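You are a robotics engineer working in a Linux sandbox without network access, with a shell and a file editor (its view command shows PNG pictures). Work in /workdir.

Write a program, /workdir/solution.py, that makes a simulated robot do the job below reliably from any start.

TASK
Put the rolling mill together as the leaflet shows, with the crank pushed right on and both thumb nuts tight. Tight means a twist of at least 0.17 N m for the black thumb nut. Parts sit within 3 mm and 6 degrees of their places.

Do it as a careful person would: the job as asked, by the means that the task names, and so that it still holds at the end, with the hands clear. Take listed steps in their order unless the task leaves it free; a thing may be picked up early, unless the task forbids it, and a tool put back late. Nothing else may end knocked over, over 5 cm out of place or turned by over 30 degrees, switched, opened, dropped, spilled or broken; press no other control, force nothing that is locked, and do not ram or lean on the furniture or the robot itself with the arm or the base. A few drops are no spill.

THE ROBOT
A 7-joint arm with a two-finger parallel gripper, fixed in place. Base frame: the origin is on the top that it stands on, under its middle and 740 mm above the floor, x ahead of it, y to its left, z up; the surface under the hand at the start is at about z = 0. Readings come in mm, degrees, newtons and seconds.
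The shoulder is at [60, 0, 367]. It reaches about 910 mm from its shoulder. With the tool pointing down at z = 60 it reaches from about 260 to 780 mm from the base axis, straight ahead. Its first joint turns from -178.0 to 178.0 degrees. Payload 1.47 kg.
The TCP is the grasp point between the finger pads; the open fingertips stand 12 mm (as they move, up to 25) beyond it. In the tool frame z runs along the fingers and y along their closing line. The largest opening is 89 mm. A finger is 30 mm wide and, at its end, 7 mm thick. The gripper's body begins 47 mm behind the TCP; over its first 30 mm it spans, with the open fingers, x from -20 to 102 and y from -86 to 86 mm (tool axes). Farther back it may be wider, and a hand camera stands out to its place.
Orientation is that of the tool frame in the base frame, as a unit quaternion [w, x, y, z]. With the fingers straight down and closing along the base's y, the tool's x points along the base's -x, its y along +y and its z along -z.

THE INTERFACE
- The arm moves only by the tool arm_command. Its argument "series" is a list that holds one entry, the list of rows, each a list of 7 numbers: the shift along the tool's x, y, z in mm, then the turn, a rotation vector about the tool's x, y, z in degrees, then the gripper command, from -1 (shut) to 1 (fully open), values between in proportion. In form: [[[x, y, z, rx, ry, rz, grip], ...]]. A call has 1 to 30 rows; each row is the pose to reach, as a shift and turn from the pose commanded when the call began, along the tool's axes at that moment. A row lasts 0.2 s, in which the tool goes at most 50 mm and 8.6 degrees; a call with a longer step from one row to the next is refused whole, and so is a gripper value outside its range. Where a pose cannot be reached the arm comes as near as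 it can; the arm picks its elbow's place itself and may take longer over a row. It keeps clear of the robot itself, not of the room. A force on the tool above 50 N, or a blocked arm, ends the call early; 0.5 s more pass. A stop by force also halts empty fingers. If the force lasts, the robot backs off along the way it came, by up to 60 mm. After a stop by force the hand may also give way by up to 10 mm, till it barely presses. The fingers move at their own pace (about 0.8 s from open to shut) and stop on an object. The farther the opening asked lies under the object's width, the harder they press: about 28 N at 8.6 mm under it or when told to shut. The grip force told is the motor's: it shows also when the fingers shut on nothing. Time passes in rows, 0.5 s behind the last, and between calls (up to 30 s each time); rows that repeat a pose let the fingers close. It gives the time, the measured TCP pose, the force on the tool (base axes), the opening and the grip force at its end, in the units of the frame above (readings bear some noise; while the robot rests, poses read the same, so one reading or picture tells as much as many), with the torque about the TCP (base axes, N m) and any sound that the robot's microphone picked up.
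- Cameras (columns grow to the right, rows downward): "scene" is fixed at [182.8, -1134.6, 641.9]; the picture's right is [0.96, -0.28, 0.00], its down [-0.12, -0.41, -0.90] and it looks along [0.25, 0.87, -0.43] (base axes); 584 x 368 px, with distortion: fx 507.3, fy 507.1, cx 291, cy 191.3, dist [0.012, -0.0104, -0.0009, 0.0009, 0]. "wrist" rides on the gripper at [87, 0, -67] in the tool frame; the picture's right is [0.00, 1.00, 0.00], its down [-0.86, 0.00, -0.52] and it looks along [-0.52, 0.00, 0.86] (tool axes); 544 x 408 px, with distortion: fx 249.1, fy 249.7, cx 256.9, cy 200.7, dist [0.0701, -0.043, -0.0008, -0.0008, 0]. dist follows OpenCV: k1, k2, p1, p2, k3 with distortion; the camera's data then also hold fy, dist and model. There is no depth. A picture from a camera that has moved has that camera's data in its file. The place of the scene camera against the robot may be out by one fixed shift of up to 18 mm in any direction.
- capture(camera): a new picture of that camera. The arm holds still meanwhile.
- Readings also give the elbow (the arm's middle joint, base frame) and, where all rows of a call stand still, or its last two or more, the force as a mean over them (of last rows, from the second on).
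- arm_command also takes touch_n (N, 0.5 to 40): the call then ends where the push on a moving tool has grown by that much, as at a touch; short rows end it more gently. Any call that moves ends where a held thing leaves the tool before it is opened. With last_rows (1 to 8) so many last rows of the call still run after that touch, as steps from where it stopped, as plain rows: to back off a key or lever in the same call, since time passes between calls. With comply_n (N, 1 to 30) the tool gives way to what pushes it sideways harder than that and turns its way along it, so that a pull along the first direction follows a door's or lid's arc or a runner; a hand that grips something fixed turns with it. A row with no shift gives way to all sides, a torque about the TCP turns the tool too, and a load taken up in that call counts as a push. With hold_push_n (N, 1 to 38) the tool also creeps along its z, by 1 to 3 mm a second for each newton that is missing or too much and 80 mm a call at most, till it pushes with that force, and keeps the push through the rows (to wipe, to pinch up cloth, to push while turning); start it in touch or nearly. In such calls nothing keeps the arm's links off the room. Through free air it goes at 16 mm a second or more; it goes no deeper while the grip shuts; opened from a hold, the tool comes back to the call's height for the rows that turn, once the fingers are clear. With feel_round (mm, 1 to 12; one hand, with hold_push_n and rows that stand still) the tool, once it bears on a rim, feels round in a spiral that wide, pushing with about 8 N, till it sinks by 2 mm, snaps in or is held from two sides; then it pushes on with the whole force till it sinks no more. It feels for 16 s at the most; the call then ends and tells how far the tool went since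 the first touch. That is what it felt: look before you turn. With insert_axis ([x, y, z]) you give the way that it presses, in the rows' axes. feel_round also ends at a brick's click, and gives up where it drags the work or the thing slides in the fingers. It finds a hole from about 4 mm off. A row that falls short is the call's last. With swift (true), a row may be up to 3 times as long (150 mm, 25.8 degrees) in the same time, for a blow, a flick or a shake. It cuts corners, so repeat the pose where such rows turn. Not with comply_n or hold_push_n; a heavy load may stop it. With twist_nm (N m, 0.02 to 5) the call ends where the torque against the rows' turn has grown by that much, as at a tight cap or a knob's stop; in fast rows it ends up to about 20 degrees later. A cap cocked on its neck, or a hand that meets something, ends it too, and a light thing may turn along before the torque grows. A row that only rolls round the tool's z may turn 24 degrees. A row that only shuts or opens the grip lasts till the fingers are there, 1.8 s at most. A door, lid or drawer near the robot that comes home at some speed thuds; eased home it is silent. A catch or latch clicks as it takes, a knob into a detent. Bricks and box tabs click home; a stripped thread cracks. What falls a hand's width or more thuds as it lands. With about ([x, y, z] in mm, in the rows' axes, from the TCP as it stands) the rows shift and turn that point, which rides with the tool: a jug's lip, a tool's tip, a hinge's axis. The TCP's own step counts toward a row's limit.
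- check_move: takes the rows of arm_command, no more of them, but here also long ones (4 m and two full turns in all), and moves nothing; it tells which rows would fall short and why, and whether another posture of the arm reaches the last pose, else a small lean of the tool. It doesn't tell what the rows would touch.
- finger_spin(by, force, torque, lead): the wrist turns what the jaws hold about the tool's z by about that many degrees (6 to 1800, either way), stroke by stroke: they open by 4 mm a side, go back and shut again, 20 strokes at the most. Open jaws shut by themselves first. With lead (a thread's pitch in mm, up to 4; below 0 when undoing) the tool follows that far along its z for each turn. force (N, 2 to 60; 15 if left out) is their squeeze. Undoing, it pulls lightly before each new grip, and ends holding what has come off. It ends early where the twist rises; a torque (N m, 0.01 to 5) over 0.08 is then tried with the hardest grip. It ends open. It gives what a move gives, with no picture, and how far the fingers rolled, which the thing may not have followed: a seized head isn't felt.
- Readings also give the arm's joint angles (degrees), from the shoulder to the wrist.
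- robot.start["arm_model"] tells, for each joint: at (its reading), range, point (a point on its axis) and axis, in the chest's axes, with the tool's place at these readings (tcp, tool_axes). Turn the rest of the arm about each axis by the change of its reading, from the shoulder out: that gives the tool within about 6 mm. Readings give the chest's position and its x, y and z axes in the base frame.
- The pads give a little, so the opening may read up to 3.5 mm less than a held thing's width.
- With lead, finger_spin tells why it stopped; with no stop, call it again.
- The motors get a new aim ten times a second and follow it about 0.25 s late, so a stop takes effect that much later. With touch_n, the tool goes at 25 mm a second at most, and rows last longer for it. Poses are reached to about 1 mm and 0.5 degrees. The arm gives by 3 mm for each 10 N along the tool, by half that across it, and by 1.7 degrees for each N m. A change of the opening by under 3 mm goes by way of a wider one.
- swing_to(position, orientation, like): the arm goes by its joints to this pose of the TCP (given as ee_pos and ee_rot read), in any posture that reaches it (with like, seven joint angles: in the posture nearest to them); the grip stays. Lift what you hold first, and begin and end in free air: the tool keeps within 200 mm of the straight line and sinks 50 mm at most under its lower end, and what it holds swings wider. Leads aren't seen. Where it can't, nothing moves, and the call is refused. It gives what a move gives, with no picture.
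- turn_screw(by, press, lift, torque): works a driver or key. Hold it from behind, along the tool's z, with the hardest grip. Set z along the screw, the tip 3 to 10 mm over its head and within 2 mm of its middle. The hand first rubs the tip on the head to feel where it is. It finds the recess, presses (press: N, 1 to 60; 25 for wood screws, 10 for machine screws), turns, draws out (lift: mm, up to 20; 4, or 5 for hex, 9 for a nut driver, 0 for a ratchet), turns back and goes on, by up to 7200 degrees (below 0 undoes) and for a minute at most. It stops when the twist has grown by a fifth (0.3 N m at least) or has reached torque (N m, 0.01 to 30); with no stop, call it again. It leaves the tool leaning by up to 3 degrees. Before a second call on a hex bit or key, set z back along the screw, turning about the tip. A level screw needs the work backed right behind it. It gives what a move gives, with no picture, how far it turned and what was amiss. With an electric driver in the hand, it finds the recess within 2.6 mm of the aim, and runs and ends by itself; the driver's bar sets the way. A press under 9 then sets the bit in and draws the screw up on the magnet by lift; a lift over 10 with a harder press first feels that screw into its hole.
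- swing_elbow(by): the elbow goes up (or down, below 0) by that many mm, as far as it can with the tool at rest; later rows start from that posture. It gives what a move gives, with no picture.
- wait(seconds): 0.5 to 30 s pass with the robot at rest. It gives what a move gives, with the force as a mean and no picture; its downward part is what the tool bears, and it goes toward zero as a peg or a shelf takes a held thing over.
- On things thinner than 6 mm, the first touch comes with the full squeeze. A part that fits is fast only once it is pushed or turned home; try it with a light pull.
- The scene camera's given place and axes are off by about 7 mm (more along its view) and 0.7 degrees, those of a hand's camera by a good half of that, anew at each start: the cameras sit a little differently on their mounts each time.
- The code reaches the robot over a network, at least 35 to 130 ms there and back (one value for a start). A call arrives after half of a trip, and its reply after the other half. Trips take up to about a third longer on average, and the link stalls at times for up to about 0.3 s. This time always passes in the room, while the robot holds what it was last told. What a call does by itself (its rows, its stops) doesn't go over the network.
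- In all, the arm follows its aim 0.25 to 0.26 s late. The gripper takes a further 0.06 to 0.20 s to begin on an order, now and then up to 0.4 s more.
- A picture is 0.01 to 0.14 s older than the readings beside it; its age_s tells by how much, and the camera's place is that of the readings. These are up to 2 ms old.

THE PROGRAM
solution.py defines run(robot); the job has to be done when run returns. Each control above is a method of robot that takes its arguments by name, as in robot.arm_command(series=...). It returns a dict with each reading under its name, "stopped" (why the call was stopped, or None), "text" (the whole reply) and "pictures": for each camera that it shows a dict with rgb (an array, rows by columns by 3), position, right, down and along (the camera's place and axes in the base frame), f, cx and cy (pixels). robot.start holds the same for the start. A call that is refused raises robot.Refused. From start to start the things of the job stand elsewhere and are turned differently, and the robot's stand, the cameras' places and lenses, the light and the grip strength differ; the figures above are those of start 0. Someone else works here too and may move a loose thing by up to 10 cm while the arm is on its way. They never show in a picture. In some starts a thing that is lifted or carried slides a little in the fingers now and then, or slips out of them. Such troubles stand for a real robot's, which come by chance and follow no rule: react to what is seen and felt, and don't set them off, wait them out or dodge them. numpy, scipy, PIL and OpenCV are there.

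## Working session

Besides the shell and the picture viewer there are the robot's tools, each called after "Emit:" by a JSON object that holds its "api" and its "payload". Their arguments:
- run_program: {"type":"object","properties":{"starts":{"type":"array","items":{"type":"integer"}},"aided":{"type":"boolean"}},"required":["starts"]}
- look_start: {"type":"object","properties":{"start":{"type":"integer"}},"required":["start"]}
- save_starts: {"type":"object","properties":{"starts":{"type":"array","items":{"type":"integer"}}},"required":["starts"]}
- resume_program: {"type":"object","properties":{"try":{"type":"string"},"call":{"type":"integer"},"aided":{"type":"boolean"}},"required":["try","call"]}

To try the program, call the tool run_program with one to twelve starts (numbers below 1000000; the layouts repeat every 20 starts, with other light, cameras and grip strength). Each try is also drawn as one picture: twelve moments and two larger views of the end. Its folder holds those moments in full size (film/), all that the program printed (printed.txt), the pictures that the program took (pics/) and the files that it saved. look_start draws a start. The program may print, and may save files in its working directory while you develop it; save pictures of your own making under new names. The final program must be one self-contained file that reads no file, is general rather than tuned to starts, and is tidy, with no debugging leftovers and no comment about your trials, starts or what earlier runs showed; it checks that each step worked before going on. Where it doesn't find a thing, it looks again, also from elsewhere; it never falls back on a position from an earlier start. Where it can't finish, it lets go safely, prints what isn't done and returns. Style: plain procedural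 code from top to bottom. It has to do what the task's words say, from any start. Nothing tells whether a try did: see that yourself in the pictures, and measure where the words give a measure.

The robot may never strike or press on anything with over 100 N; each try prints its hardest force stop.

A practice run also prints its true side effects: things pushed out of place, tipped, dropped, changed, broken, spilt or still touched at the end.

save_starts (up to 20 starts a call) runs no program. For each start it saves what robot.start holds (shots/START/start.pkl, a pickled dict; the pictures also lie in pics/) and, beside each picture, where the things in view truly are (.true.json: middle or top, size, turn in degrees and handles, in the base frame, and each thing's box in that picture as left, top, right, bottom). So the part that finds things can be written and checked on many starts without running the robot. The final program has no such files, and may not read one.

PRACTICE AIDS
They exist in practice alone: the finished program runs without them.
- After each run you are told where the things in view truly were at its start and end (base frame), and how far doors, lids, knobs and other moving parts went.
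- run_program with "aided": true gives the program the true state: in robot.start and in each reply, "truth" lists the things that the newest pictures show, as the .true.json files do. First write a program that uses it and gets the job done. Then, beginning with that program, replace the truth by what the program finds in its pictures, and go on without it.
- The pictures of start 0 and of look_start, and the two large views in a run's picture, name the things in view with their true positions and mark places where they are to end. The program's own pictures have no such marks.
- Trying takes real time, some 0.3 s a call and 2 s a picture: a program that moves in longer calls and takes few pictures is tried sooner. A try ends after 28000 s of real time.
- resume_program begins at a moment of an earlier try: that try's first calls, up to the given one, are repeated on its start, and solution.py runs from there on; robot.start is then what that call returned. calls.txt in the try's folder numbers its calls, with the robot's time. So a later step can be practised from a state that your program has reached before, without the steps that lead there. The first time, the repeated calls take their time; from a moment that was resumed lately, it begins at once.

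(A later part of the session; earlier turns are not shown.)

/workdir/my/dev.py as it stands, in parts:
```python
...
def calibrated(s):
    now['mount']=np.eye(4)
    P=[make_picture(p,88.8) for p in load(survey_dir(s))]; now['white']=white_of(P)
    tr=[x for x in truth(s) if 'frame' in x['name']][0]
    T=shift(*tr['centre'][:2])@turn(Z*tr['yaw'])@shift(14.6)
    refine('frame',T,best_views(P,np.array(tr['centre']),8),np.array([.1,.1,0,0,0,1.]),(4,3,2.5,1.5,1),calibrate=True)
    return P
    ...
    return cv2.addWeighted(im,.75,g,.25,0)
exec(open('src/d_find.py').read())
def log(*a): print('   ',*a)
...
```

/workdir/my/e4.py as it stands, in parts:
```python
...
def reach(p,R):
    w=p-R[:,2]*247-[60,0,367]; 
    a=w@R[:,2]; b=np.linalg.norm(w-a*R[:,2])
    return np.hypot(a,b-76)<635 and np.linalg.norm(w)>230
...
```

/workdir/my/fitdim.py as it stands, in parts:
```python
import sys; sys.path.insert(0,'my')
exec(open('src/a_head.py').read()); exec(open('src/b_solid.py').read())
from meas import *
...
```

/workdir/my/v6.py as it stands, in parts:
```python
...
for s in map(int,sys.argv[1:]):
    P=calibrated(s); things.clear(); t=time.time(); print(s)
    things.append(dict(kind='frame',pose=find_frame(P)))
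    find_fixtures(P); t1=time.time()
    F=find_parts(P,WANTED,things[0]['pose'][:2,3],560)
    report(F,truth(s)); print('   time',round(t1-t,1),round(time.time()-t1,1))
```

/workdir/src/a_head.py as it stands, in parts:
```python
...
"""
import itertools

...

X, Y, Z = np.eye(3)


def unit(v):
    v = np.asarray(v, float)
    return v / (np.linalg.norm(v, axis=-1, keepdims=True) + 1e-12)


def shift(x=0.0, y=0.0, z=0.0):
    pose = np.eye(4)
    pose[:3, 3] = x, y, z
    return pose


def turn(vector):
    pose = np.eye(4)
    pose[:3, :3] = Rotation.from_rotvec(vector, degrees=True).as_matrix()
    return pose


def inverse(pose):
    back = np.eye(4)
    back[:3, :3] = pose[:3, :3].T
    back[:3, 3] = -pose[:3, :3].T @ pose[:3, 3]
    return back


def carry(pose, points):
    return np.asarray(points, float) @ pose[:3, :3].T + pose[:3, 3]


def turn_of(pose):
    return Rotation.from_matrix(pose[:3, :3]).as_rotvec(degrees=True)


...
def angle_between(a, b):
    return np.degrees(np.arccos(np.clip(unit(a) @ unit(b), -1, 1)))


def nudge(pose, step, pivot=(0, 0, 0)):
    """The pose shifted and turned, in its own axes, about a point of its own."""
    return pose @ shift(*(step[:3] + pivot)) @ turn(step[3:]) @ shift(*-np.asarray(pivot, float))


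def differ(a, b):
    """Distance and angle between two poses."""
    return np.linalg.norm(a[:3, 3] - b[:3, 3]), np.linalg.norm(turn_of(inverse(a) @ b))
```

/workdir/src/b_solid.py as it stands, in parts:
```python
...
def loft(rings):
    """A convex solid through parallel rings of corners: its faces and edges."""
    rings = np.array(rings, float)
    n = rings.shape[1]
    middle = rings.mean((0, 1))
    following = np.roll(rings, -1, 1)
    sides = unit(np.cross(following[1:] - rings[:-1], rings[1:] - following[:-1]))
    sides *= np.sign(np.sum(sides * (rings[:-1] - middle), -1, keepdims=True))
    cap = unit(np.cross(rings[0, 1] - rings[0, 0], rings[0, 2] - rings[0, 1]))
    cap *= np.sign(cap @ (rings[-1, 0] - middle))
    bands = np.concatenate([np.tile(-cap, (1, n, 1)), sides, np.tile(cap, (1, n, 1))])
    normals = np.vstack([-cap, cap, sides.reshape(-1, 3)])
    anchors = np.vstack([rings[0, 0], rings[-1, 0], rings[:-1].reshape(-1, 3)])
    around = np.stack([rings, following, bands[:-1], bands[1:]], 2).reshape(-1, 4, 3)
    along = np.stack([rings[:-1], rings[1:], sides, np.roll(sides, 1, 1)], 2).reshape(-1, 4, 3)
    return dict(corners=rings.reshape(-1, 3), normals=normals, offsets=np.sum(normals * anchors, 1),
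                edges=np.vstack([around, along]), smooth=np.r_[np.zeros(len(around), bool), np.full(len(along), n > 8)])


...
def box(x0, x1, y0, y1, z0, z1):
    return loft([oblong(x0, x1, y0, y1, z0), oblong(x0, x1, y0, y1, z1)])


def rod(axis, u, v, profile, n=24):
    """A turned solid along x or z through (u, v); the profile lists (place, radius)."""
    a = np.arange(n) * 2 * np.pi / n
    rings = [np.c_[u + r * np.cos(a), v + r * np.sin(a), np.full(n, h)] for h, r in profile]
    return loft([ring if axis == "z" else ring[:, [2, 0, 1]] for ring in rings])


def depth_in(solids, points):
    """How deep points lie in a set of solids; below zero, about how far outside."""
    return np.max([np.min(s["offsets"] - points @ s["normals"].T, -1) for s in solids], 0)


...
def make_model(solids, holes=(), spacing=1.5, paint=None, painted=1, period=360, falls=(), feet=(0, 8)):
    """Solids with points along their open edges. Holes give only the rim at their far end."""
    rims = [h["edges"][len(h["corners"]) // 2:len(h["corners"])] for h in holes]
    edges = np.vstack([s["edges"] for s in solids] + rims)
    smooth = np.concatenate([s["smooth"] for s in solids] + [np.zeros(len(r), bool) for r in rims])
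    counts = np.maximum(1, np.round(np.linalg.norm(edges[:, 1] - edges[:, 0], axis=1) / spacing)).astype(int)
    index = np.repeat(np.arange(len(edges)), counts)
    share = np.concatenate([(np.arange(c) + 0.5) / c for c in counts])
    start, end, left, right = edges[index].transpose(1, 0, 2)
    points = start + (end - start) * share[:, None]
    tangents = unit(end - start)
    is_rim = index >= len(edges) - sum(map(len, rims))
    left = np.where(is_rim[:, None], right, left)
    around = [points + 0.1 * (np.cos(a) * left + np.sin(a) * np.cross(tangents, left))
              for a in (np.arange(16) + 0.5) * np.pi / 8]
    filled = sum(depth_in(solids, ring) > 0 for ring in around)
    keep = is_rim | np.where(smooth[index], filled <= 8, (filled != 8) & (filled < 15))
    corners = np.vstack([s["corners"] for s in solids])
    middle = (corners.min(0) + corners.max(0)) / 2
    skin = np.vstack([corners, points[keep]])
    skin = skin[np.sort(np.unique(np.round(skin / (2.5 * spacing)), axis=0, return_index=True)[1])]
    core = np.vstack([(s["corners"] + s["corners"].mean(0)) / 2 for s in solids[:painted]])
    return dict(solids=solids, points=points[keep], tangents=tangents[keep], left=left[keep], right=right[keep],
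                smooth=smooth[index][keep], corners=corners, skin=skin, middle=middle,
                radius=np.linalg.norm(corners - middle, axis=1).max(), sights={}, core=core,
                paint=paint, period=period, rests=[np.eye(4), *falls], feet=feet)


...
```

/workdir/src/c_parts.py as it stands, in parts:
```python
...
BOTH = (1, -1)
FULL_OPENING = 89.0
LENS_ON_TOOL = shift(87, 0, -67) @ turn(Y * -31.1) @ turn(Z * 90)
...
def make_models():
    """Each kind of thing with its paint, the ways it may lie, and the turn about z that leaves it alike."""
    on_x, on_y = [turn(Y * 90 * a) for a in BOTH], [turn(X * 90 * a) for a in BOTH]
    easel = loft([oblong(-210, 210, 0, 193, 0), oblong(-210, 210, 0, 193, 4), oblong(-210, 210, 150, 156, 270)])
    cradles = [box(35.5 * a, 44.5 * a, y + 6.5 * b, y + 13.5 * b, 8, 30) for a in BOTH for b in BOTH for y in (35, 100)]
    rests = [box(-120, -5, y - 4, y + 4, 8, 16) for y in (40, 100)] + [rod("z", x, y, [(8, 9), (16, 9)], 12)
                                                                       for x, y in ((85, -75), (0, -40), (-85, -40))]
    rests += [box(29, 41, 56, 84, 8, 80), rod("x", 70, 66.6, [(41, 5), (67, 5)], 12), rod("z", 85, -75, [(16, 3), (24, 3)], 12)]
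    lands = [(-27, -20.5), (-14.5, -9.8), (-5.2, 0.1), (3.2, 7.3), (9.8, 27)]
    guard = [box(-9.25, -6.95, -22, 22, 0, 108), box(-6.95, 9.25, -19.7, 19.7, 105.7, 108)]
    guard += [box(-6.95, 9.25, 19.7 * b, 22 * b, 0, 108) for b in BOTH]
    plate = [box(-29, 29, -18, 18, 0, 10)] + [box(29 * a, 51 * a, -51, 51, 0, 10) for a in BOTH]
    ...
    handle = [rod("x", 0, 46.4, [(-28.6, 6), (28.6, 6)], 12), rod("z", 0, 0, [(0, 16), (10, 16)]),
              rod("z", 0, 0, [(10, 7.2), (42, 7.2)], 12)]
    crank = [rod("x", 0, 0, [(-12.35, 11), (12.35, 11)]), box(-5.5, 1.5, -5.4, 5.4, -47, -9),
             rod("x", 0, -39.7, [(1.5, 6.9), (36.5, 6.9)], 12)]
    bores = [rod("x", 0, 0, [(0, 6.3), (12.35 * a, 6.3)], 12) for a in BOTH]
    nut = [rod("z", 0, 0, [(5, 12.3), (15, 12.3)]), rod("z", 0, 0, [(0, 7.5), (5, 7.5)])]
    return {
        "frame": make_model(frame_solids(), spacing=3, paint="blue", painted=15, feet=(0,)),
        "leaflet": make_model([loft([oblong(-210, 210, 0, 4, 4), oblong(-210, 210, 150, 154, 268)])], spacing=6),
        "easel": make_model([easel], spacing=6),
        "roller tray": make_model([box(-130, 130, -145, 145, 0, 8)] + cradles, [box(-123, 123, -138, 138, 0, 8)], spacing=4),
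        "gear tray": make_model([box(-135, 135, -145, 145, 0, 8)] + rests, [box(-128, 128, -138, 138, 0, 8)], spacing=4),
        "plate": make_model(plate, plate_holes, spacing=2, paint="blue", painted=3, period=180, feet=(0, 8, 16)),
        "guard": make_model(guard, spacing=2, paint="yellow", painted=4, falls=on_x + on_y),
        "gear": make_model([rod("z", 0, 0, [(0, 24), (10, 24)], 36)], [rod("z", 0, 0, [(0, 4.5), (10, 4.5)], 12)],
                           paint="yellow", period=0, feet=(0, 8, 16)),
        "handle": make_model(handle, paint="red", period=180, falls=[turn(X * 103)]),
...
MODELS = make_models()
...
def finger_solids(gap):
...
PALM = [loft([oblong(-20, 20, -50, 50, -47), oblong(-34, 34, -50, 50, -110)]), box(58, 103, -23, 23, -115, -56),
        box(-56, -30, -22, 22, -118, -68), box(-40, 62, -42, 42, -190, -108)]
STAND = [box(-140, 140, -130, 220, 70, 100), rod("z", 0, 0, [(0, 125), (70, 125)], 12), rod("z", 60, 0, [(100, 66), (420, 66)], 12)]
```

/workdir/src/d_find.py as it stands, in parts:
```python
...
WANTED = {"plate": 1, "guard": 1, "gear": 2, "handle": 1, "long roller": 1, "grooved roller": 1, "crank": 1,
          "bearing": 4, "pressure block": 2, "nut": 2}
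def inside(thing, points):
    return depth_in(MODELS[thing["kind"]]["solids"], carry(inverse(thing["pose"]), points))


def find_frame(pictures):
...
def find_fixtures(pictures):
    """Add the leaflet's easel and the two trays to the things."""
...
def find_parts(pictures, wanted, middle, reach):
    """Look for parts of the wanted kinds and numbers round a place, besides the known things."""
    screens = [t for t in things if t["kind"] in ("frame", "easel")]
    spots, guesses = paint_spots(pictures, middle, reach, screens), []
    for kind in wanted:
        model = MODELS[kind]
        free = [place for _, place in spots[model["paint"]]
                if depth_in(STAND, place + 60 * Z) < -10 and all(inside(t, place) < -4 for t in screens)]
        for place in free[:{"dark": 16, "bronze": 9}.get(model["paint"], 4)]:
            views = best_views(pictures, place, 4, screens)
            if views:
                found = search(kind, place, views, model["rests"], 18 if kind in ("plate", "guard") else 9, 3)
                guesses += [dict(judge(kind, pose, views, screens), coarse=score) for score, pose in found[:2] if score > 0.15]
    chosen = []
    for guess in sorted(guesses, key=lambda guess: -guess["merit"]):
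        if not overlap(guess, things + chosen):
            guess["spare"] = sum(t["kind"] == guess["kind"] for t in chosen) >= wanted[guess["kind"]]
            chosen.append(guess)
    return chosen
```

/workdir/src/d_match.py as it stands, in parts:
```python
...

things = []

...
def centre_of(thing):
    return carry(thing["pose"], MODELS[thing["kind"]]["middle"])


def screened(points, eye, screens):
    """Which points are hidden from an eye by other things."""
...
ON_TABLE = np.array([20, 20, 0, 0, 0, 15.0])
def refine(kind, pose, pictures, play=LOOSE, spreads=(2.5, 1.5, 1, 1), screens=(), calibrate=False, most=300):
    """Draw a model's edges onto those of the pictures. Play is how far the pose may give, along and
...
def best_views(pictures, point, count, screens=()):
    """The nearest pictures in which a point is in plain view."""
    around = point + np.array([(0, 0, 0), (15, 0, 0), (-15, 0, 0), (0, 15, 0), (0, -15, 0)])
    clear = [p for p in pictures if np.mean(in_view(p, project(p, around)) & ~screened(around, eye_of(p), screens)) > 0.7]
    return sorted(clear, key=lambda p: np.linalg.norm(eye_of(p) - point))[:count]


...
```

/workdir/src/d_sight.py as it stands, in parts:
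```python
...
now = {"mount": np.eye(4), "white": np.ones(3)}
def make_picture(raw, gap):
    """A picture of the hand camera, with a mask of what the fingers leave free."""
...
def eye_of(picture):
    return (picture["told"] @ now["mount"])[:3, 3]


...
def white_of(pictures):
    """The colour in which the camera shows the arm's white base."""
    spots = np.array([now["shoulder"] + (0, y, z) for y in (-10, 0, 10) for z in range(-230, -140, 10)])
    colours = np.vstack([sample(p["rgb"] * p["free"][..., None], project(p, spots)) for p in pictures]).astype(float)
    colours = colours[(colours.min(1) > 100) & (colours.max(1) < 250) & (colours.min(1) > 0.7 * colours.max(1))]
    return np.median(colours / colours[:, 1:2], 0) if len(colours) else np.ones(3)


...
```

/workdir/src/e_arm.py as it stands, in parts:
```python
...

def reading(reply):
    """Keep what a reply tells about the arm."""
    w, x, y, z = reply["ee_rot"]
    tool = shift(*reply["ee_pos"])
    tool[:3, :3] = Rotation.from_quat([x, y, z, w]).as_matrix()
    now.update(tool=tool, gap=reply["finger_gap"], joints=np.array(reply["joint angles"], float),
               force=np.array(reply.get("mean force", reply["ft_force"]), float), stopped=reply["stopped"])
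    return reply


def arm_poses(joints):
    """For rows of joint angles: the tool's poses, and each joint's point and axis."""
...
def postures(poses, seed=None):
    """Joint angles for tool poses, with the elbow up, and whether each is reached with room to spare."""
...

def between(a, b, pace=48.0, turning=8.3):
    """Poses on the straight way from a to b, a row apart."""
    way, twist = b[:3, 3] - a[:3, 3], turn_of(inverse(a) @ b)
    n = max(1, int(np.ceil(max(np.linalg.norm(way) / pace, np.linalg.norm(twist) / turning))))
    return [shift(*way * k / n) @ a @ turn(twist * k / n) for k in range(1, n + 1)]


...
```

```bash
cd /workdir
python3 - <<'E'
s=open('src/c_parts.py').read()
s=s[:s.index('STAND = ')]+'''

@functools.cache
def hand_model(gap):
    return make_model(finger_solids(gap) + PALM, spacing=1.6)
'''
s=s.replace('''        "leaflet":''','''        "stand": make_model(stand, spacing=5),
        "leaflet":''').replace('''    easel = loft''','''    stand = [box(-140, 140, -130, 220, 70, 100), rod("z", 0, 0, [(0, 125), (70, 125)], 12), rod("z", 60, 0, [(100, 64), (420, 64)], 12)]
    easel = loft''')
open('src/c_parts.py','w').write(s)
s=open('src/a_head.py').read()
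s=s.replace("import itertools","import functools\nimport itertools")
s=s.replace('''def inverse(pose):
    back = np.eye(4)
    back[:3, :3] = pose[:3, :3].T
    back[:3, 3] = -pose[:3, :3].T @ pose[:3, 3]
    return back
''','''inverse = np.linalg.inv
''')
s=s.replace("X, Y, Z = np.eye(3)\n","X, Y, Z = np.eye(3)\ninverse = np.linalg.inv\n").replace("inverse = np.linalg.inv\n\n\ndef carry","def carry")
a=s.index('def nudge'); b=s.index('def differ')
s=s[:a]+'''def part_of(step, share):
    return shift(*step[:3, 3] * share) @ turn(turn_of(step) * share)


'''+s[b:]
open('src/a_head.py','w').write(s)
s=open('src/b_solid.py').read()
s=s.replace("corners=corners, skin=skin, middle=middle,","corners=corners, skin=skin, middle=middle, half=corners.max(0) - middle,")
s+='''

def distances(model, poses, other, pose, most=25.0):
    """About how far a model at each of the poses stays from another model; below zero where they meet."""
    least = np.full(len(poses), most)
    relative = inverse(pose) @ poses
    apart = np.abs(relative[:, :3, :3] @ model["middle"] + relative[:, :3, 3] - other["middle"]) - other["half"]
    close = np.flatnonzero(np.linalg.norm(np.maximum(apart, 0), axis=1) < model["radius"] + most)
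    for part in np.array_split(close, len(close) // 40 + 1):
        for a, b, at in ((model, other, relative[part]), (other, model, inverse(relative[part]))):
            points = a["skin"] @ at[:, :3, :3].transpose(0, 2, 1) + at[:, None, :3, 3]
            for solid in b["solids"]:
                within = (points > solid["low"] - most) & (points < solid["high"] + most)
                i, j = np.nonzero(within[..., 0] & within[..., 1] & within[..., 2])
                if len(i):
                    np.minimum.at(least, part[i], -depth_in([solid], points[i, j]))
    return least
'''
s=s.replace('''                edges=np.vstack([around, along]),''','''                low=rings.min((0, 1)), high=rings.max((0, 1)), edges=np.vstack([around, along]),
               ''')
open('src/b_solid.py','w').write(s)
s=open('src/d_match.py').read()
s=s.replace("things = []",'things = [dict(kind="stand", pose=np.eye(4))]')
open('src/d_match.py','w').write(s)
s=open('src/d_find.py').read()
s=s.replace('in ("frame", "easel")]','in ("frame", "easel", "stand")]').replace('''
                if depth_in(STAND, place + 60 * Z) < -10 and all(inside(t, place) < -4 for t in screens)]''',''' if all(inside(t, place) < -4 for t in screens)]''')
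open('src/d_find.py','w').write(s)
s=open('src/e_arm.py').read()
a=s.index('FULL_OPENING = 89'); b=s.index('def reading')
s=s[:a]+'''class Trouble(Exception):
    """A step could not be done as planned."""


'''+s[b:s.index('def between')]+'''def room(poses, joints, gap, held=None, skip=()):
    """For each tool pose, how far arm, hand and held part stay from the table and the things, up to 25."""
    poses = np.asarray(poses)
    bodies = [(hand_model(round(gap)), poses)] + ([(MODELS[held["kind"]], poses @ held["grip"])] if held else [])
    others = [t for t in things if not any(t is s for s in skip)]
    least = np.full(len(poses), 25.0)
    for model, at in bodies:
        least = np.minimum(least, (at[:, 2, :3] @ model["corners"].T).min(1) + at[:, 2, 3])
        for thing in others:
            least = np.minimum(least, distances(model, at, MODELS[thing["kind"]], thing["pose"]))
    _, points, axes = arm_poses(joints)
    balls = [(poses[:, :3, 3] - back * poses[:, :3, 2], 48) for back in (200, 247)]
    balls += [(points[:, 4] - back * axes[:, 4], 62) for back in (0, 60, 120, 180, 240, 300)]
    for centres, radius in balls:
        least = np.minimum(least, centres[:, 2] - radius)
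        for thing in others:
            if thing["kind"] in ("frame", "easel", "guard", "stand"):
                least = np.minimum(least, -inside(thing, centres) - radius)
    return least


def between(a, b, pace=46.0, turning=8.0):
    """Poses on the straight way from a to b, a row apart."""
    step = inverse(a) @ b
    n = max(1, int(np.ceil(max(np.linalg.norm(step[:3, 3]) / pace, np.linalg.norm(turn_of(step)) / turning))))
    return [a @ part_of(step, k / n) for k in range(1, n + 1)]


def follow(poses, opening=None, **options):
    """Send the tool through poses, one a row. True if it got to the last one."""
    if opening is not None:
        now["opening"] = opening
    grip = float(np.clip(2 * now["opening"] / FULL_OPENING - 1, -1, 1))
    while poses:
        steps = [inverse(now["aim"]) @ pose for pose in poses[:30]]
        steps = list(itertools.takewhile(lambda step: np.linalg.norm(turn_of(step)) < 150, steps))
        rows = [[*map(float, step[:3, 3]), *map(float, turn_of(step)), grip] for step in steps]
        reading(now["robot"].arm_command(series=[rows], **options))
        now["aim"], poses = poses[len(steps) - 1], poses[len(steps):]
        if now["stopped"]:
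            now["aim"] = now["tool"]
            return False
    now["aim"] = now["aim"] @ part_of(inverse(now["aim"]) @ now["tool"], 0.3)
    return True


def straight(goal, opening=None, pace=46.0, **options):
    return follow(between(now["aim"], goal, pace), opening, **options)


def azimuth_of(point):
    return np.degrees(np.arctan2(*(point[:2] - now["shoulder"][:2])[::-1]))


def raised(pose, joints, height):
    """The posture with the tool lifted to a height, and drawn in from the ends of its reach."""
    out = (pose[:3, 3] - now["shoulder"]) * (1, 1, 0)
    lift = max(0, height - pose[2, 3])
    move = unit(out) * np.clip(np.clip(np.linalg.norm(out), 290, 700) - np.linalg.norm(out), -lift / 3, lift / 2) + lift * Z
    return postures([shift(*move) @ pose], joints)[0][0]


def way_through(stops):
    """Postures a row apart on the way through the given ones, and the tool's poses at them."""
    fine = np.vstack([np.linspace(a, b, 60, endpoint=False) for a, b in zip(stops, stops[1:])] + [stops[-1]])
    tools = arm_poses(fine)[0]
    steps = inverse(tools[:-1]) @ tools[1:]
    rows = np.maximum(np.linalg.norm(steps[:, :3, 3], axis=1) / 45, np.degrees(Rotation.from_matrix(steps[:, :3, :3]).magnitude()) / 7.8)
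    clock = np.r_[0, np.cumsum(rows + 1e-9)]
    times = np.linspace(0, clock[-1], int(np.ceil(clock[-1])) + 1)
    joints = np.transpose([np.interp(times, clock, angle) for angle in fine.T])
    return joints, arm_poses(joints)[0]


def travel(goal, joints, opening=None):
    """Take the tool to a pose by the lowest way that is free."""
    start, gap = now["aim"], now["opening"] if opening is None else opening
    gap = now["gap"] if now["held"] else gap
    first = postures([start], now["posture"])[0][0]
    need = min(20, room([start, goal], np.array([first, joints]), gap, now["held"]).min() - 1.5)
    near = np.linalg.norm((goal - start)[:2, 3]) < 130
    best = None
    for height in [0] * int(near) + [190, 250, 320, 380, 440]:
        way, poses = way_through([first, raised(start, first, height), raised(goal, joints, height), joints])
        least = room(np.vstack([poses, arm_poses((way[1:] + way[:-1]) / 2)[0]]), np.vstack([way, (way[1:] + way[:-1]) / 2]), gap, now["held"]).min()
        if best is None or least > best[0]:
            best = least, poses
        if least >= need:
            break
    least, poses = best
    if least < min(need, 4):
        raise Trouble("no free way")
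    before, after, n = inverse(poses[0]) @ start, inverse(poses[-1]) @ goal, len(poses) - 1
    arrived = follow([poses[k] @ part_of(before, 1 - k / n) @ part_of(after, k / n) for k in range(1, n + 1)], opening)
    now["posture"] = joints if arrived else postures([now["tool"]], now["joints"])[0][0]
    if not arrived:
        raise Trouble(f"stopped on the way: {now['stopped']}")
    if differ(now["tool"], goal)[0] > 6 or np.abs(now["joints"] - joints).max() > 55:
        swing(goal, joints)


def swing(goal, joints):
    """Go to a pose by the joints, which also brings the arm back to its planned posture."""
    x, y, z, w = Rotation.from_matrix(goal[:3, :3]).as_quat()
    log("SWING", np.round(differ(now["tool"], goal), 1), now["joints"].round(), joints.round())
    try:
        reading(now["robot"].swing_to(position=goal[:3, 3].tolist(), orientation=[w, x, y, z], like=joints.tolist()))
    except now["robot"].Refused as refusal:
        raise Trouble(f"the arm can't get there: {refusal}")
    now.update(aim=now["tool"], posture=joints)


def begin(robot):
    """Note the arm's build, and bring it, well above everything, into the elbow-up posture."""
    chest = shift(*robot.start["chest position"])
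    chest[:3, :3] = np.transpose(robot.start["chest axes"])
    arm = robot.start["arm_model"]
    now.update(robot=robot, arm=arm, chest=chest, shoulder=carry(chest, arm["point"][0]), opening=FULL_OPENING, held=None)
    reading(robot.start)
    now.update(aim=now["tool"], posture=now["joints"])
'''
open('src/e_arm.py','w').write(s)
E
cat > src/f_look.py <<'E'


# ----------------------------------------------------------------- looking

def snap():
    return make_picture(now["robot"].capture(camera="wrist")["pictures"]["wrist"], now["gap"])


def upright_tool(azimuth, radius, height, twist):
    """The tool pointing down; with no twist its camera is on the side away from the robot."""
    return shift(*now["shoulder"][:2], height) @ turn(Z * azimuth) @ shift(radius) @ turn(Z * twist) @ turn(X * 180)


def take_posture():
    """Rise above everything and bring the arm into its elbow-up posture, looking back at its own base."""
    straight(shift(z=max(0, 410 - now["tool"][2, 3])) @ now["aim"])
    azimuth = azimuth_of(now["tool"][:3, 3])
    for radius in (300, 400):
        pose = upright_tool(azimuth, radius, 400, 0)
        try:
            swing(pose, postures([pose])[0][0])
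            break
        except Trouble:
            continue
    pose = upright_tool(-35, 250, 350, 0)
    travel(pose, postures([pose])[0][0])


def survey(stagger=0):
    """Pictures of the whole table from above the leaflet: out along a near arc and back along a far one."""
    stops = [(azimuth + stagger, 370, -90) for azimuth in range(-72, 79, 25)]
    stops += [(azimuth + stagger, 630, 90) for azimuth in range(93, -52, -18)]
    pictures = []
    for azimuth, radius, twist in stops:
        pose = upright_tool(azimuth, radius, 322, twist)
        travel(pose, postures([pose])[0][0])
        pictures.append(snap())
    return pictures


def look_at(target, distance, earlier=(), apart=70):
    """Take a picture of a place from near by, from another side than the earlier pictures."""
    outward, screens = azimuth_of(target), [t for t in things if t["kind"] in ("frame", "easel", "stand", "guard", "gear tray")]
    screens = [t for t in screens if np.linalg.norm(centre_of(t) - target) > 35]
    poses, costs = [], []
    for bearing, slant, far in itertools.product(range(-150, 151, 30), (31.1, 47, -28), (1, 1.35)):
        lens = shift(*target) @ turn(Z * (outward + bearing)) @ turn(Y * (180 + slant)) @ turn(Z * -90) @ shift(z=-distance * far)
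        sides = [angle_between((eye_of(p) - target)[:2], (lens[:3, 3] - target)[:2]) for p in earlier]
        poses.append(lens @ inverse(LENS_ON_TOOL))
        costs.append(differ(poses[-1], now["aim"])[1] / 40 + 6 * (far - 1) + {31.1: 0, 47: 1.5, -28: 2}[slant]
                     + max(0, apart - min(sides, default=apart)) / 8)
    joints, reached = postures(poses)
    costs = np.array(costs) + np.abs(joints[:, 6] - now["posture"][6]) / 100
    around = target + 14 * np.vstack([np.eye(3), -np.eye(3)[:2]])
    for k in np.flatnonzero(reached)[np.argsort(costs[reached])]:
        eye = carry(poses[k], LENS_ON_TOOL[:3, 3])
        if screened(around, eye, screens).sum() < 2 and room(poses[k][None], joints[k][None], FULL_OPENING)[0] > 18:
            travel(poses[k], joints[k], FULL_OPENING)
            return snap()
    raise Trouble("no free view")
E
cat > my/m_collect.py <<'E'


def log(*a):
    print(*a)


def run(robot):
    import pickle, time
    begin(robot)
    take_posture()
    pictures = [snap()]
    now["white"] = white_of(pictures)
    pictures += survey()
    frame = dict(kind="frame", pose=find_frame(pictures))
    frame["pose"] = refine("frame", frame["pose"], best_views(pictures, centre_of(frame), 8), ON_TABLE, (4, 3, 2, 1.5), calibrate=True)
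    things.append(frame)
    import builtins
    globals()["log"] = lambda *a: None
    find_fixtures(pictures)
    globals()["log"] = print
    close = []
    for _ in range(4):
        close.append(look_at(centre_of(frame), 260, close, 85))
    frame["pose"] = refine("frame", frame["pose"], close + best_views(pictures, centre_of(frame), 6), ON_TABLE, (4, 3, 2, 1.5, 1, 1), calibrate=True, most=600)
    found = [t for t in find_parts(pictures + close, WANTED, centre_of(frame), 560) if not t["spare"]]
    things.extend(found)
    shots = []
    for t in sorted(found, key=lambda t: azimuth_of(centre_of(t))):
        if abs(t["pose"][2, 2]) > 0.995 and t["merit"] > 0.6 and sum(s[0] == t["kind"] for s in shots) or t["kind"] in ("plate", "gear") and len(shots) % 3:
            continue
        try:
            a = look_at(centre_of(t), 200); b = look_at(centre_of(t), 170, [a])
            shots.append((t["kind"], t["pose"]))
        except Trouble as e:
            print(t["kind"], e)
    pickle.dump(dict(things=things, shots=shots, mount=now["mount"]), open("log.pkl", "wb"))
    print(time.process_time())
E
S="src/a_head.py src/b_solid.py src/c_parts.py src/d_sight.py src/d_match.py src/d_find.py src/e_arm.py src/f_look.py"; echo $S > my/pieces; my/build.sh $S my/m_collect.py
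cat > my/mock.py <<'E'
"""kinematic mock: exact motion, no pictures"""
class Mock:
    class Refused(Exception): pass
    def __init__(s,n):
        s.start=start(n); w,x,y,z=s.start['ee_rot']; s.T=shift(*s.start['ee_pos']); s.T[:3,:3]=Rotation.from_quat([x,y,z,w]).as_matrix(); s.q=np.array(s.start['joint angles']); s.t=0; s.gap=89.; s.n=0
    def rep(s):
        x,y,z,w=Rotation.from_matrix(s.T[:3,:3]).as_quat(); s.n+=1
        return {'stopped':None,'text':'','clock':s.t,'ee_pos':s.T[:3,3].tolist(),'ee_rot':[w,x,y,z],'ft_force':[0,0,0],'ft_torque':[0,0,0],'finger_gap':s.gap,'joint angles':s.q.tolist()}
    def arm_command(s,series,**o):
        T0=s.T; assert 1<=len(series[0])<=30
        for r in series[0]:
            T=T0@shift(*r[:3])@turn(np.array(r[3:6])); d,a=differ(s.T,T); assert d<=50 and a<=8.6,(d,a); s.T=T; s.t+=.2; s.gap=44.5*(r[6]+1)
            s.q=postures([T],s.q)[0][0]
        s.t+=.6; return s.rep()
    def swing_to(s,position,orientation,like):
        w,x,y,z=orientation; s.T=shift(*position); s.T[:3,:3]=Rotation.from_quat([x,y,z,w]).as_matrix(); s.q=np.array(like); s.t+=4; return s.rep()
    def capture(s,camera):
        p=dict(s.start['pictures']['wrist']); L=s.T@LENS_ON_TOOL; p['position']=L[:3,3]; p['right'],p['down'],p['along']=L[:3,:3].T; return {'pictures':{'wrist':p}}
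E
cat >> my/dev.py <<'E'
for f in open('my/pieces').read().split()[6:]: exec(open(f).read())
exec(open('my/mock.py').read())
STANDING=things[0]
def reset(): things[:]=[STANDING]
E
sed -i 's/things.clear()/reset()/; s/things\[0\]/things[1]/' my/v6.py
cat > my/v7.py <<'E'
exec(open('my/dev.py').read())
s=int(sys.argv[1]); P=calibrated(s); things.append(dict(kind='frame',pose=find_frame(P))); find_fixtures(P)
F=[t for t in find_parts(P,WANTED,things[1]['pose'][:2,3],560) if not t['spare']]; keep=things[1:]; reset()
r=Mock(s); begin(r); t=time.time(); take_posture(); print(r.t); survey(); print(r.t,time.time()-t); things+=keep; close=[]
for _ in range(4): close.append(look_at(centre_of(things[1]),260,close,85)); print(round(r.t,1),r.T[:3,3].round(),r.q.round(),round(time.time()-t,1))
things+=F
for f in sorted(F,key=lambda t: azimuth_of(centre_of(t))):
    a=look_at(centre_of(f),200); b=look_at(centre_of(f),170,[a]); print(f['kind'],round(r.t,1),r.T[:3,3].round(),r.q.round(),round(time.time()-t,1))
E
export OMP_NUM_THREADS=1 OPENBLAS_NUM_THREADS=1; python3 my/v7.py 5
```

```text
916 solution.py
    leaflet [0.46 0.27 0.06 0.13]
    tray [0.22 0.43 0.17 0.46 0.17 0.36 0.23 0.62]
    tray [0.36 0.47 0.3  0.61 0.24 0.32 0.21 0.36]
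    SWING [182.6 146.4] [  26.    1.    8.  103.   -0.   77. -146.] [ 34. -35.  -0. 136.  -0.  79.   0.]
7.200000000000001
38.600000000000016 0.2795267105102539
41.8 [544.   9. 230.] [ -3.  10.   4. 122.  -1.  48. -54.] 0.3
44.8 [557. -56. 230.] [ -8.  13.   2. 118.  -1.  49.  28.] 0.4
47.8 [492. -69. 230.] [ -9.   2.   0. 132.  -0.  46. 115.] 0.4
56.0 [479.  -4. 230.] [  -2.   -2.    1.  136.    0.   45. -147.] 0.5
bearing 61.8 [ 158. -225.  101.] [ -85.   -7.   23.  174.   12.   13. -158.] 0.7
bearing 66.8 [ 275. -343.   98.] [-78.  17.  19. 142. -14.  22. -50.] 0.8
bearing 71.0 [ 238. -238.  101.] [-75.   1.  21. 164.  -2.  15.  31.] 0.9
pressure block 75.2 [ 326. -198.   91.] [-65.   9.  25. 157. -15.  15. -49.] 1.0
pressure block 79.2 [ 383. -239.   88.] [-58.  19.  19. 143. -17.  21.  43.] 1.1
long roller 85.6 [214. -20.  66.] [ 61.  33. -28. 150. -10.  55. 163.] 1.2
bearing 92.0 [ 447. -162.   98.] [  8.  20. -28. 139.  23.  25.  13.] 1.4
nut 98.0 [667.  91.  94.] [ 26.  48. -21.  90.  22.  46. -43.] 1.5
nut 102.2 [734. 137.  94.] [ 25.  64. -25.  61.  26.  60.  49.] 1.6
guard 108.6 [276.  68.  87.] [ 46.   1. -25. 165. -12.  29. -13.] 1.7
gear 114.4 [578. 153.  99.] [ 44.  38. -29. 111.  29.  39.  41.] 1.9
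plate 120.4 [405. 113.  89.] [ 57.  16. -34. 150.  27.  19. -50.] 2.0
gear 126.0 [647. 203.  98.] [ 49.  55. -40.  86.  41.  54.  37.] 2.1
crank 130.2 [669. 317. 115.] [ 47.  65. -36.  61.  37.  65. -45.] 2.2
handle 134.8 [651. 408. 112.] [ 44.  74. -28.  38.  28.  72.  22.] 2.4
grooved roller 143.8 [217.  44. 122.] [ -52.   22.   35.  149.   11.   67. -163.] 2.6
```

Emit:
{"api": "run_program", "payload": {"starts": [10,16], "aided": true}}

```text
start 10: the program ran to its end; ended at 146 s after 86 calls; force stops 0; side effects: none; picture: runs/013_start10/film.png
truly, at the start (base frame, mm): rolling mill frame middle [442.0, 138.0, 74.0], turned -142.0 degrees; bronze bearing block middle [445.0, -178.0, 19.0], turned 175.0 degrees; bronze bearing block middle [268.0, 80.0, 24.0], turned -22.0 degrees; bronze bearing block middle [610.0, 70.0, 16.0], turned -131.0 degrees; bronze bearing block middle [508.0, 54.0, 16.0], turned 151.0 degrees; long shaft roller middle [219.0, -30.0, 28.0], turned 45.0 degrees; steel pressure block middle [325.0, 4.0, 14.0], turned -3.0 degrees; grooved roller middle [255.0, -86.0, 28.0], turned 45.0 degrees; steel pressure block middle [444.0, -15.0, 6.0], turned -179.0 degrees; yellow gear guard middle [254.0, -254.0, 62.0], turned -56.0 degrees; mill top plate middle [562.0, 287.0, 28.0], turned 43.0 degrees; brass adjusting gear middle [620.0, 191.0, 21.0], turned 43.0 degrees; brass adjusting gear middle [682.0, 249.0, 21.0], turned 43.0 degrees; red adjusting handle middle [763.0, 320.0, 34.0], turned 75.0 degrees; rolling mill crank middle [665.0, 363.0, 37.0], turned 171.0 degrees; black thumb nut middle [674.0, 67.0, 12.0], turned -142.0 degrees
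truly, at the end (base frame, mm): rolling mill frame middle [442.0, 138.0, 74.0], turned -142.0 degrees; bronze bearing block middle [445.0, -178.0, 19.0], turned 175.0 degrees; bronze bearing block middle [268.0, 80.0, 24.0], turned -22.0 degrees; bronze bearing block middle [610.0, 70.0, 16.0], turned -131.0 degrees; bronze bearing block middle [508.0, 54.0, 16.0], turned 151.0 degrees; long shaft roller middle [219.0, -30.0, 28.0], turned 45.0 degrees; steel pressure block middle [325.0, 4.0, 14.0], turned -3.0 degrees; grooved roller middle [255.0, -86.0, 28.0], turned 45.0 degrees; steel pressure block middle [444.0, -15.0, 6.0], turned -179.0 degrees; yellow gear guard middle [254.0, -254.0, 62.0], turned -56.0 degrees; mill top plate middle [562.0, 287.0, 28.0], turned 43.0 degrees; brass adjusting gear middle [620.0, 191.0, 21.0], turned 43.0 degrees; brass adjusting gear middle [683.0, 248.0, 21.0], turned 38.0 degrees; red adjusting handle middle [763.0, 320.0, 34.0], turned 75.0 degrees; rolling mill crank middle [665.0, 363.0, 37.0], turned 171.0 degrees; black thumb nut middle [674.0, 67.0, 12.0], turned -142.0 degrees
SWING [ 41.6 177.5] [  76.  -56.  -50.  126.  -39.   96. -143.] [ -3. -35.   0. 136.   0.  79.   0.]
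SWING [0.9 0.4] [ 57.  47.  61.  70. -40.  84. -70.] [ 93.  33.   0.  72.   0.  75. -90.]
SWING [1.1 0.3] [  83.  -14.  -57.  142.  -16.   47. -102.] [  26.   -8.    0.  143.    0.   45. -114.]
SWING [2.3 0.2] [-19.  91.  60.  55.  -2.  46. -96.] [   3.   77.    7.   51.   63.   60. -118.]
SWING [6.1 0.5] [ 39.  64. -15.  49.  15.  68. -94.] [ 32.  63.   0.  50.   0.  67. -89.]
16.611831305

start 16: the program ran to its end; ended at 131 s after 81 calls; force stops 0; side effects: none; picture: runs/013_start16/film.png
truly, at the start (base frame, mm): rolling mill frame middle [488.0, -32.0, 74.0], turned 147.0 degrees; bronze bearing block middle [605.0, -85.0, 16.0], turned 57.0 degrees; bronze bearing block middle [274.0, -435.0, 16.0], turned -138.0 degrees; bronze bearing block middle [282.0, -397.0, 12.0], turned 30.0 degrees; bronze bearing block middle [668.0, -64.0, 16.0], turned 32.0 degrees; long shaft roller middle [249.0, -119.0, 28.0], turned 45.0 degrees; steel pressure block middle [304.0, -20.0, 14.0], turned 77.0 degrees; grooved roller middle [285.0, -175.0, 28.0], turned 45.0 degrees; steel pressure block middle [453.0, -274.0, 11.0], turned -8.0 degrees; yellow gear guard middle [155.0, -224.0, 14.0], turned 59.0 degrees; mill top plate middle [562.0, 153.0, 28.0], turned -76.0 degrees; brass adjusting gear middle [661.0, 74.0, 21.0], turned 45.0 degrees; brass adjusting gear middle [721.0, 134.0, 21.0], turned 45.0 degrees; red adjusting handle middle [790.0, 16.0, 26.0], turned 176.0 degrees; rolling mill crank middle [715.0, 291.0, 37.0], turned 115.0 degrees; black thumb nut middle [720.0, -48.0, 8.0], turned 106.0 degrees
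truly, at the end (base frame, mm): rolling mill frame middle [488.0, -32.0, 74.0], turned 147.0 degrees; bronze bearing block middle [605.0, -85.0, 16.0], turned 57.0 degrees; bronze bearing block middle [274.0, -435.0, 16.0], turned -138.0 degrees; bronze bearing block middle [282.0, -397.0, 12.0], turned 30.0 degrees; bronze bearing block middle [668.0, -64.0, 16.0], turned 32.0 degrees; long shaft roller middle [249.0, -119.0, 28.0], turned 45.0 degrees; steel pressure block middle [304.0, -20.0, 14.0], turned 77.0 degrees; grooved roller middle [285.0, -175.0, 28.0], turned 45.0 degrees; steel pressure block middle [453.0, -274.0, 11.0], turned -8.0 degrees; yellow gear guard middle [155.0, -224.0, 14.0], turned 59.0 degrees; mill top plate middle [562.0, 153.0, 28.0], turned -76.0 degrees; brass adjusting gear middle [661.0, 74.0, 21.0], turned 45.0 degrees; brass adjusting gear middle [721.0, 134.0, 21.0], turned 45.0 degrees; red adjusting handle middle [790.0, 16.0, 26.0], turned 176.0 degrees; rolling mill crank middle [715.0, 291.0, 37.0], turned 115.0 degrees; black thumb nut middle [720.0, -48.0, 8.0], turned 106.0 degrees
SWING [107.2 158.4] [-110.  -48.   61.  115.   41.   93.  122.] [-22. -35.   0. 136.   0.  79.  -0.]
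SWING [1.  0.2] [ 20. -32.  51. 136.  26.  68.  68.] [ 78. -19.   0. 137.   0.  62.  90.]
SWING [0.8 0.2] [  65.  -17.  -65.  141.  -21.   48. -130.] [  -1.   -7.    0.  142.    0.   45. -147.]
SWING [1.3 0.2] [ 56.  90. -62.  73.   9.  39.  95.] [ 25.  68.  -7.  69. -68.  57. 128.]
17.169377205
```

```bash
cd /workdir; ls runs
```

```text
002_start1
003_start2
004_start7
005_start7
006_start7
007_start12
007_start5
008_start7
009_start0
009_start5
010_start0
010_start5
011_start0
012_start1
012_start2
012_start3
012_start4
012_start5
012_start6
012_start7
012_start8
012_start9
013_start10
013_start16
```

```bash
cd /workdir; ls; ls src my runs; cat my/pieces; wc -l src/*
```

```text
__pycache__
my
pics
runs
shots
solution.py
src
start0
my:
P5.pkl
P5b.pkl
ba.py
build.sh
d5.py
d6.py
d_frame.py
d_parts.py
dev.py
e1.py
e2.py
e3.py
e4.py
e5.py
fitdim.py
geo.py
load.py
m_collect.py
m_survey.py
meas.py
mlib.py
mock.py
mont.py
mont0.png
mont1.png
mont2.png
pieces
summ.py
summ2.py
t.png
t2.png
t3.png
t_ik.py
v1.py
v2.py
v3.py
v4.py
v5.py
v6.py
v7.py

runs:
002_start1
003_start2
004_start7
005_start7
006_start7
007_start12
007_start5
008_start7
009_start0
009_start5
010_start0
010_start5
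011_start0
012_start1
012_start2
012_start3
012_start4
012_start5
012_start6
012_start7
012_start8
012_start9
013_start10
013_start16

src:
a_head.py
b_solid.py
c_parts.py
d_find.py
d_match.py
d_sight.py
e_arm.py
f_look.py
src/a_head.py src/b_solid.py src/c_parts.py src/d_sight.py src/d_match.py src/d_find.py src/e_arm.py src/f_look.py
   62 src/a_head.py
  109 src/b_solid.py
  105 src/c_parts.py
  114 src/d_find.py
  170 src/d_match.py
   77 src/d_sight.py
  182 src/e_arm.py
   60 src/f_look.py
  879 total
```

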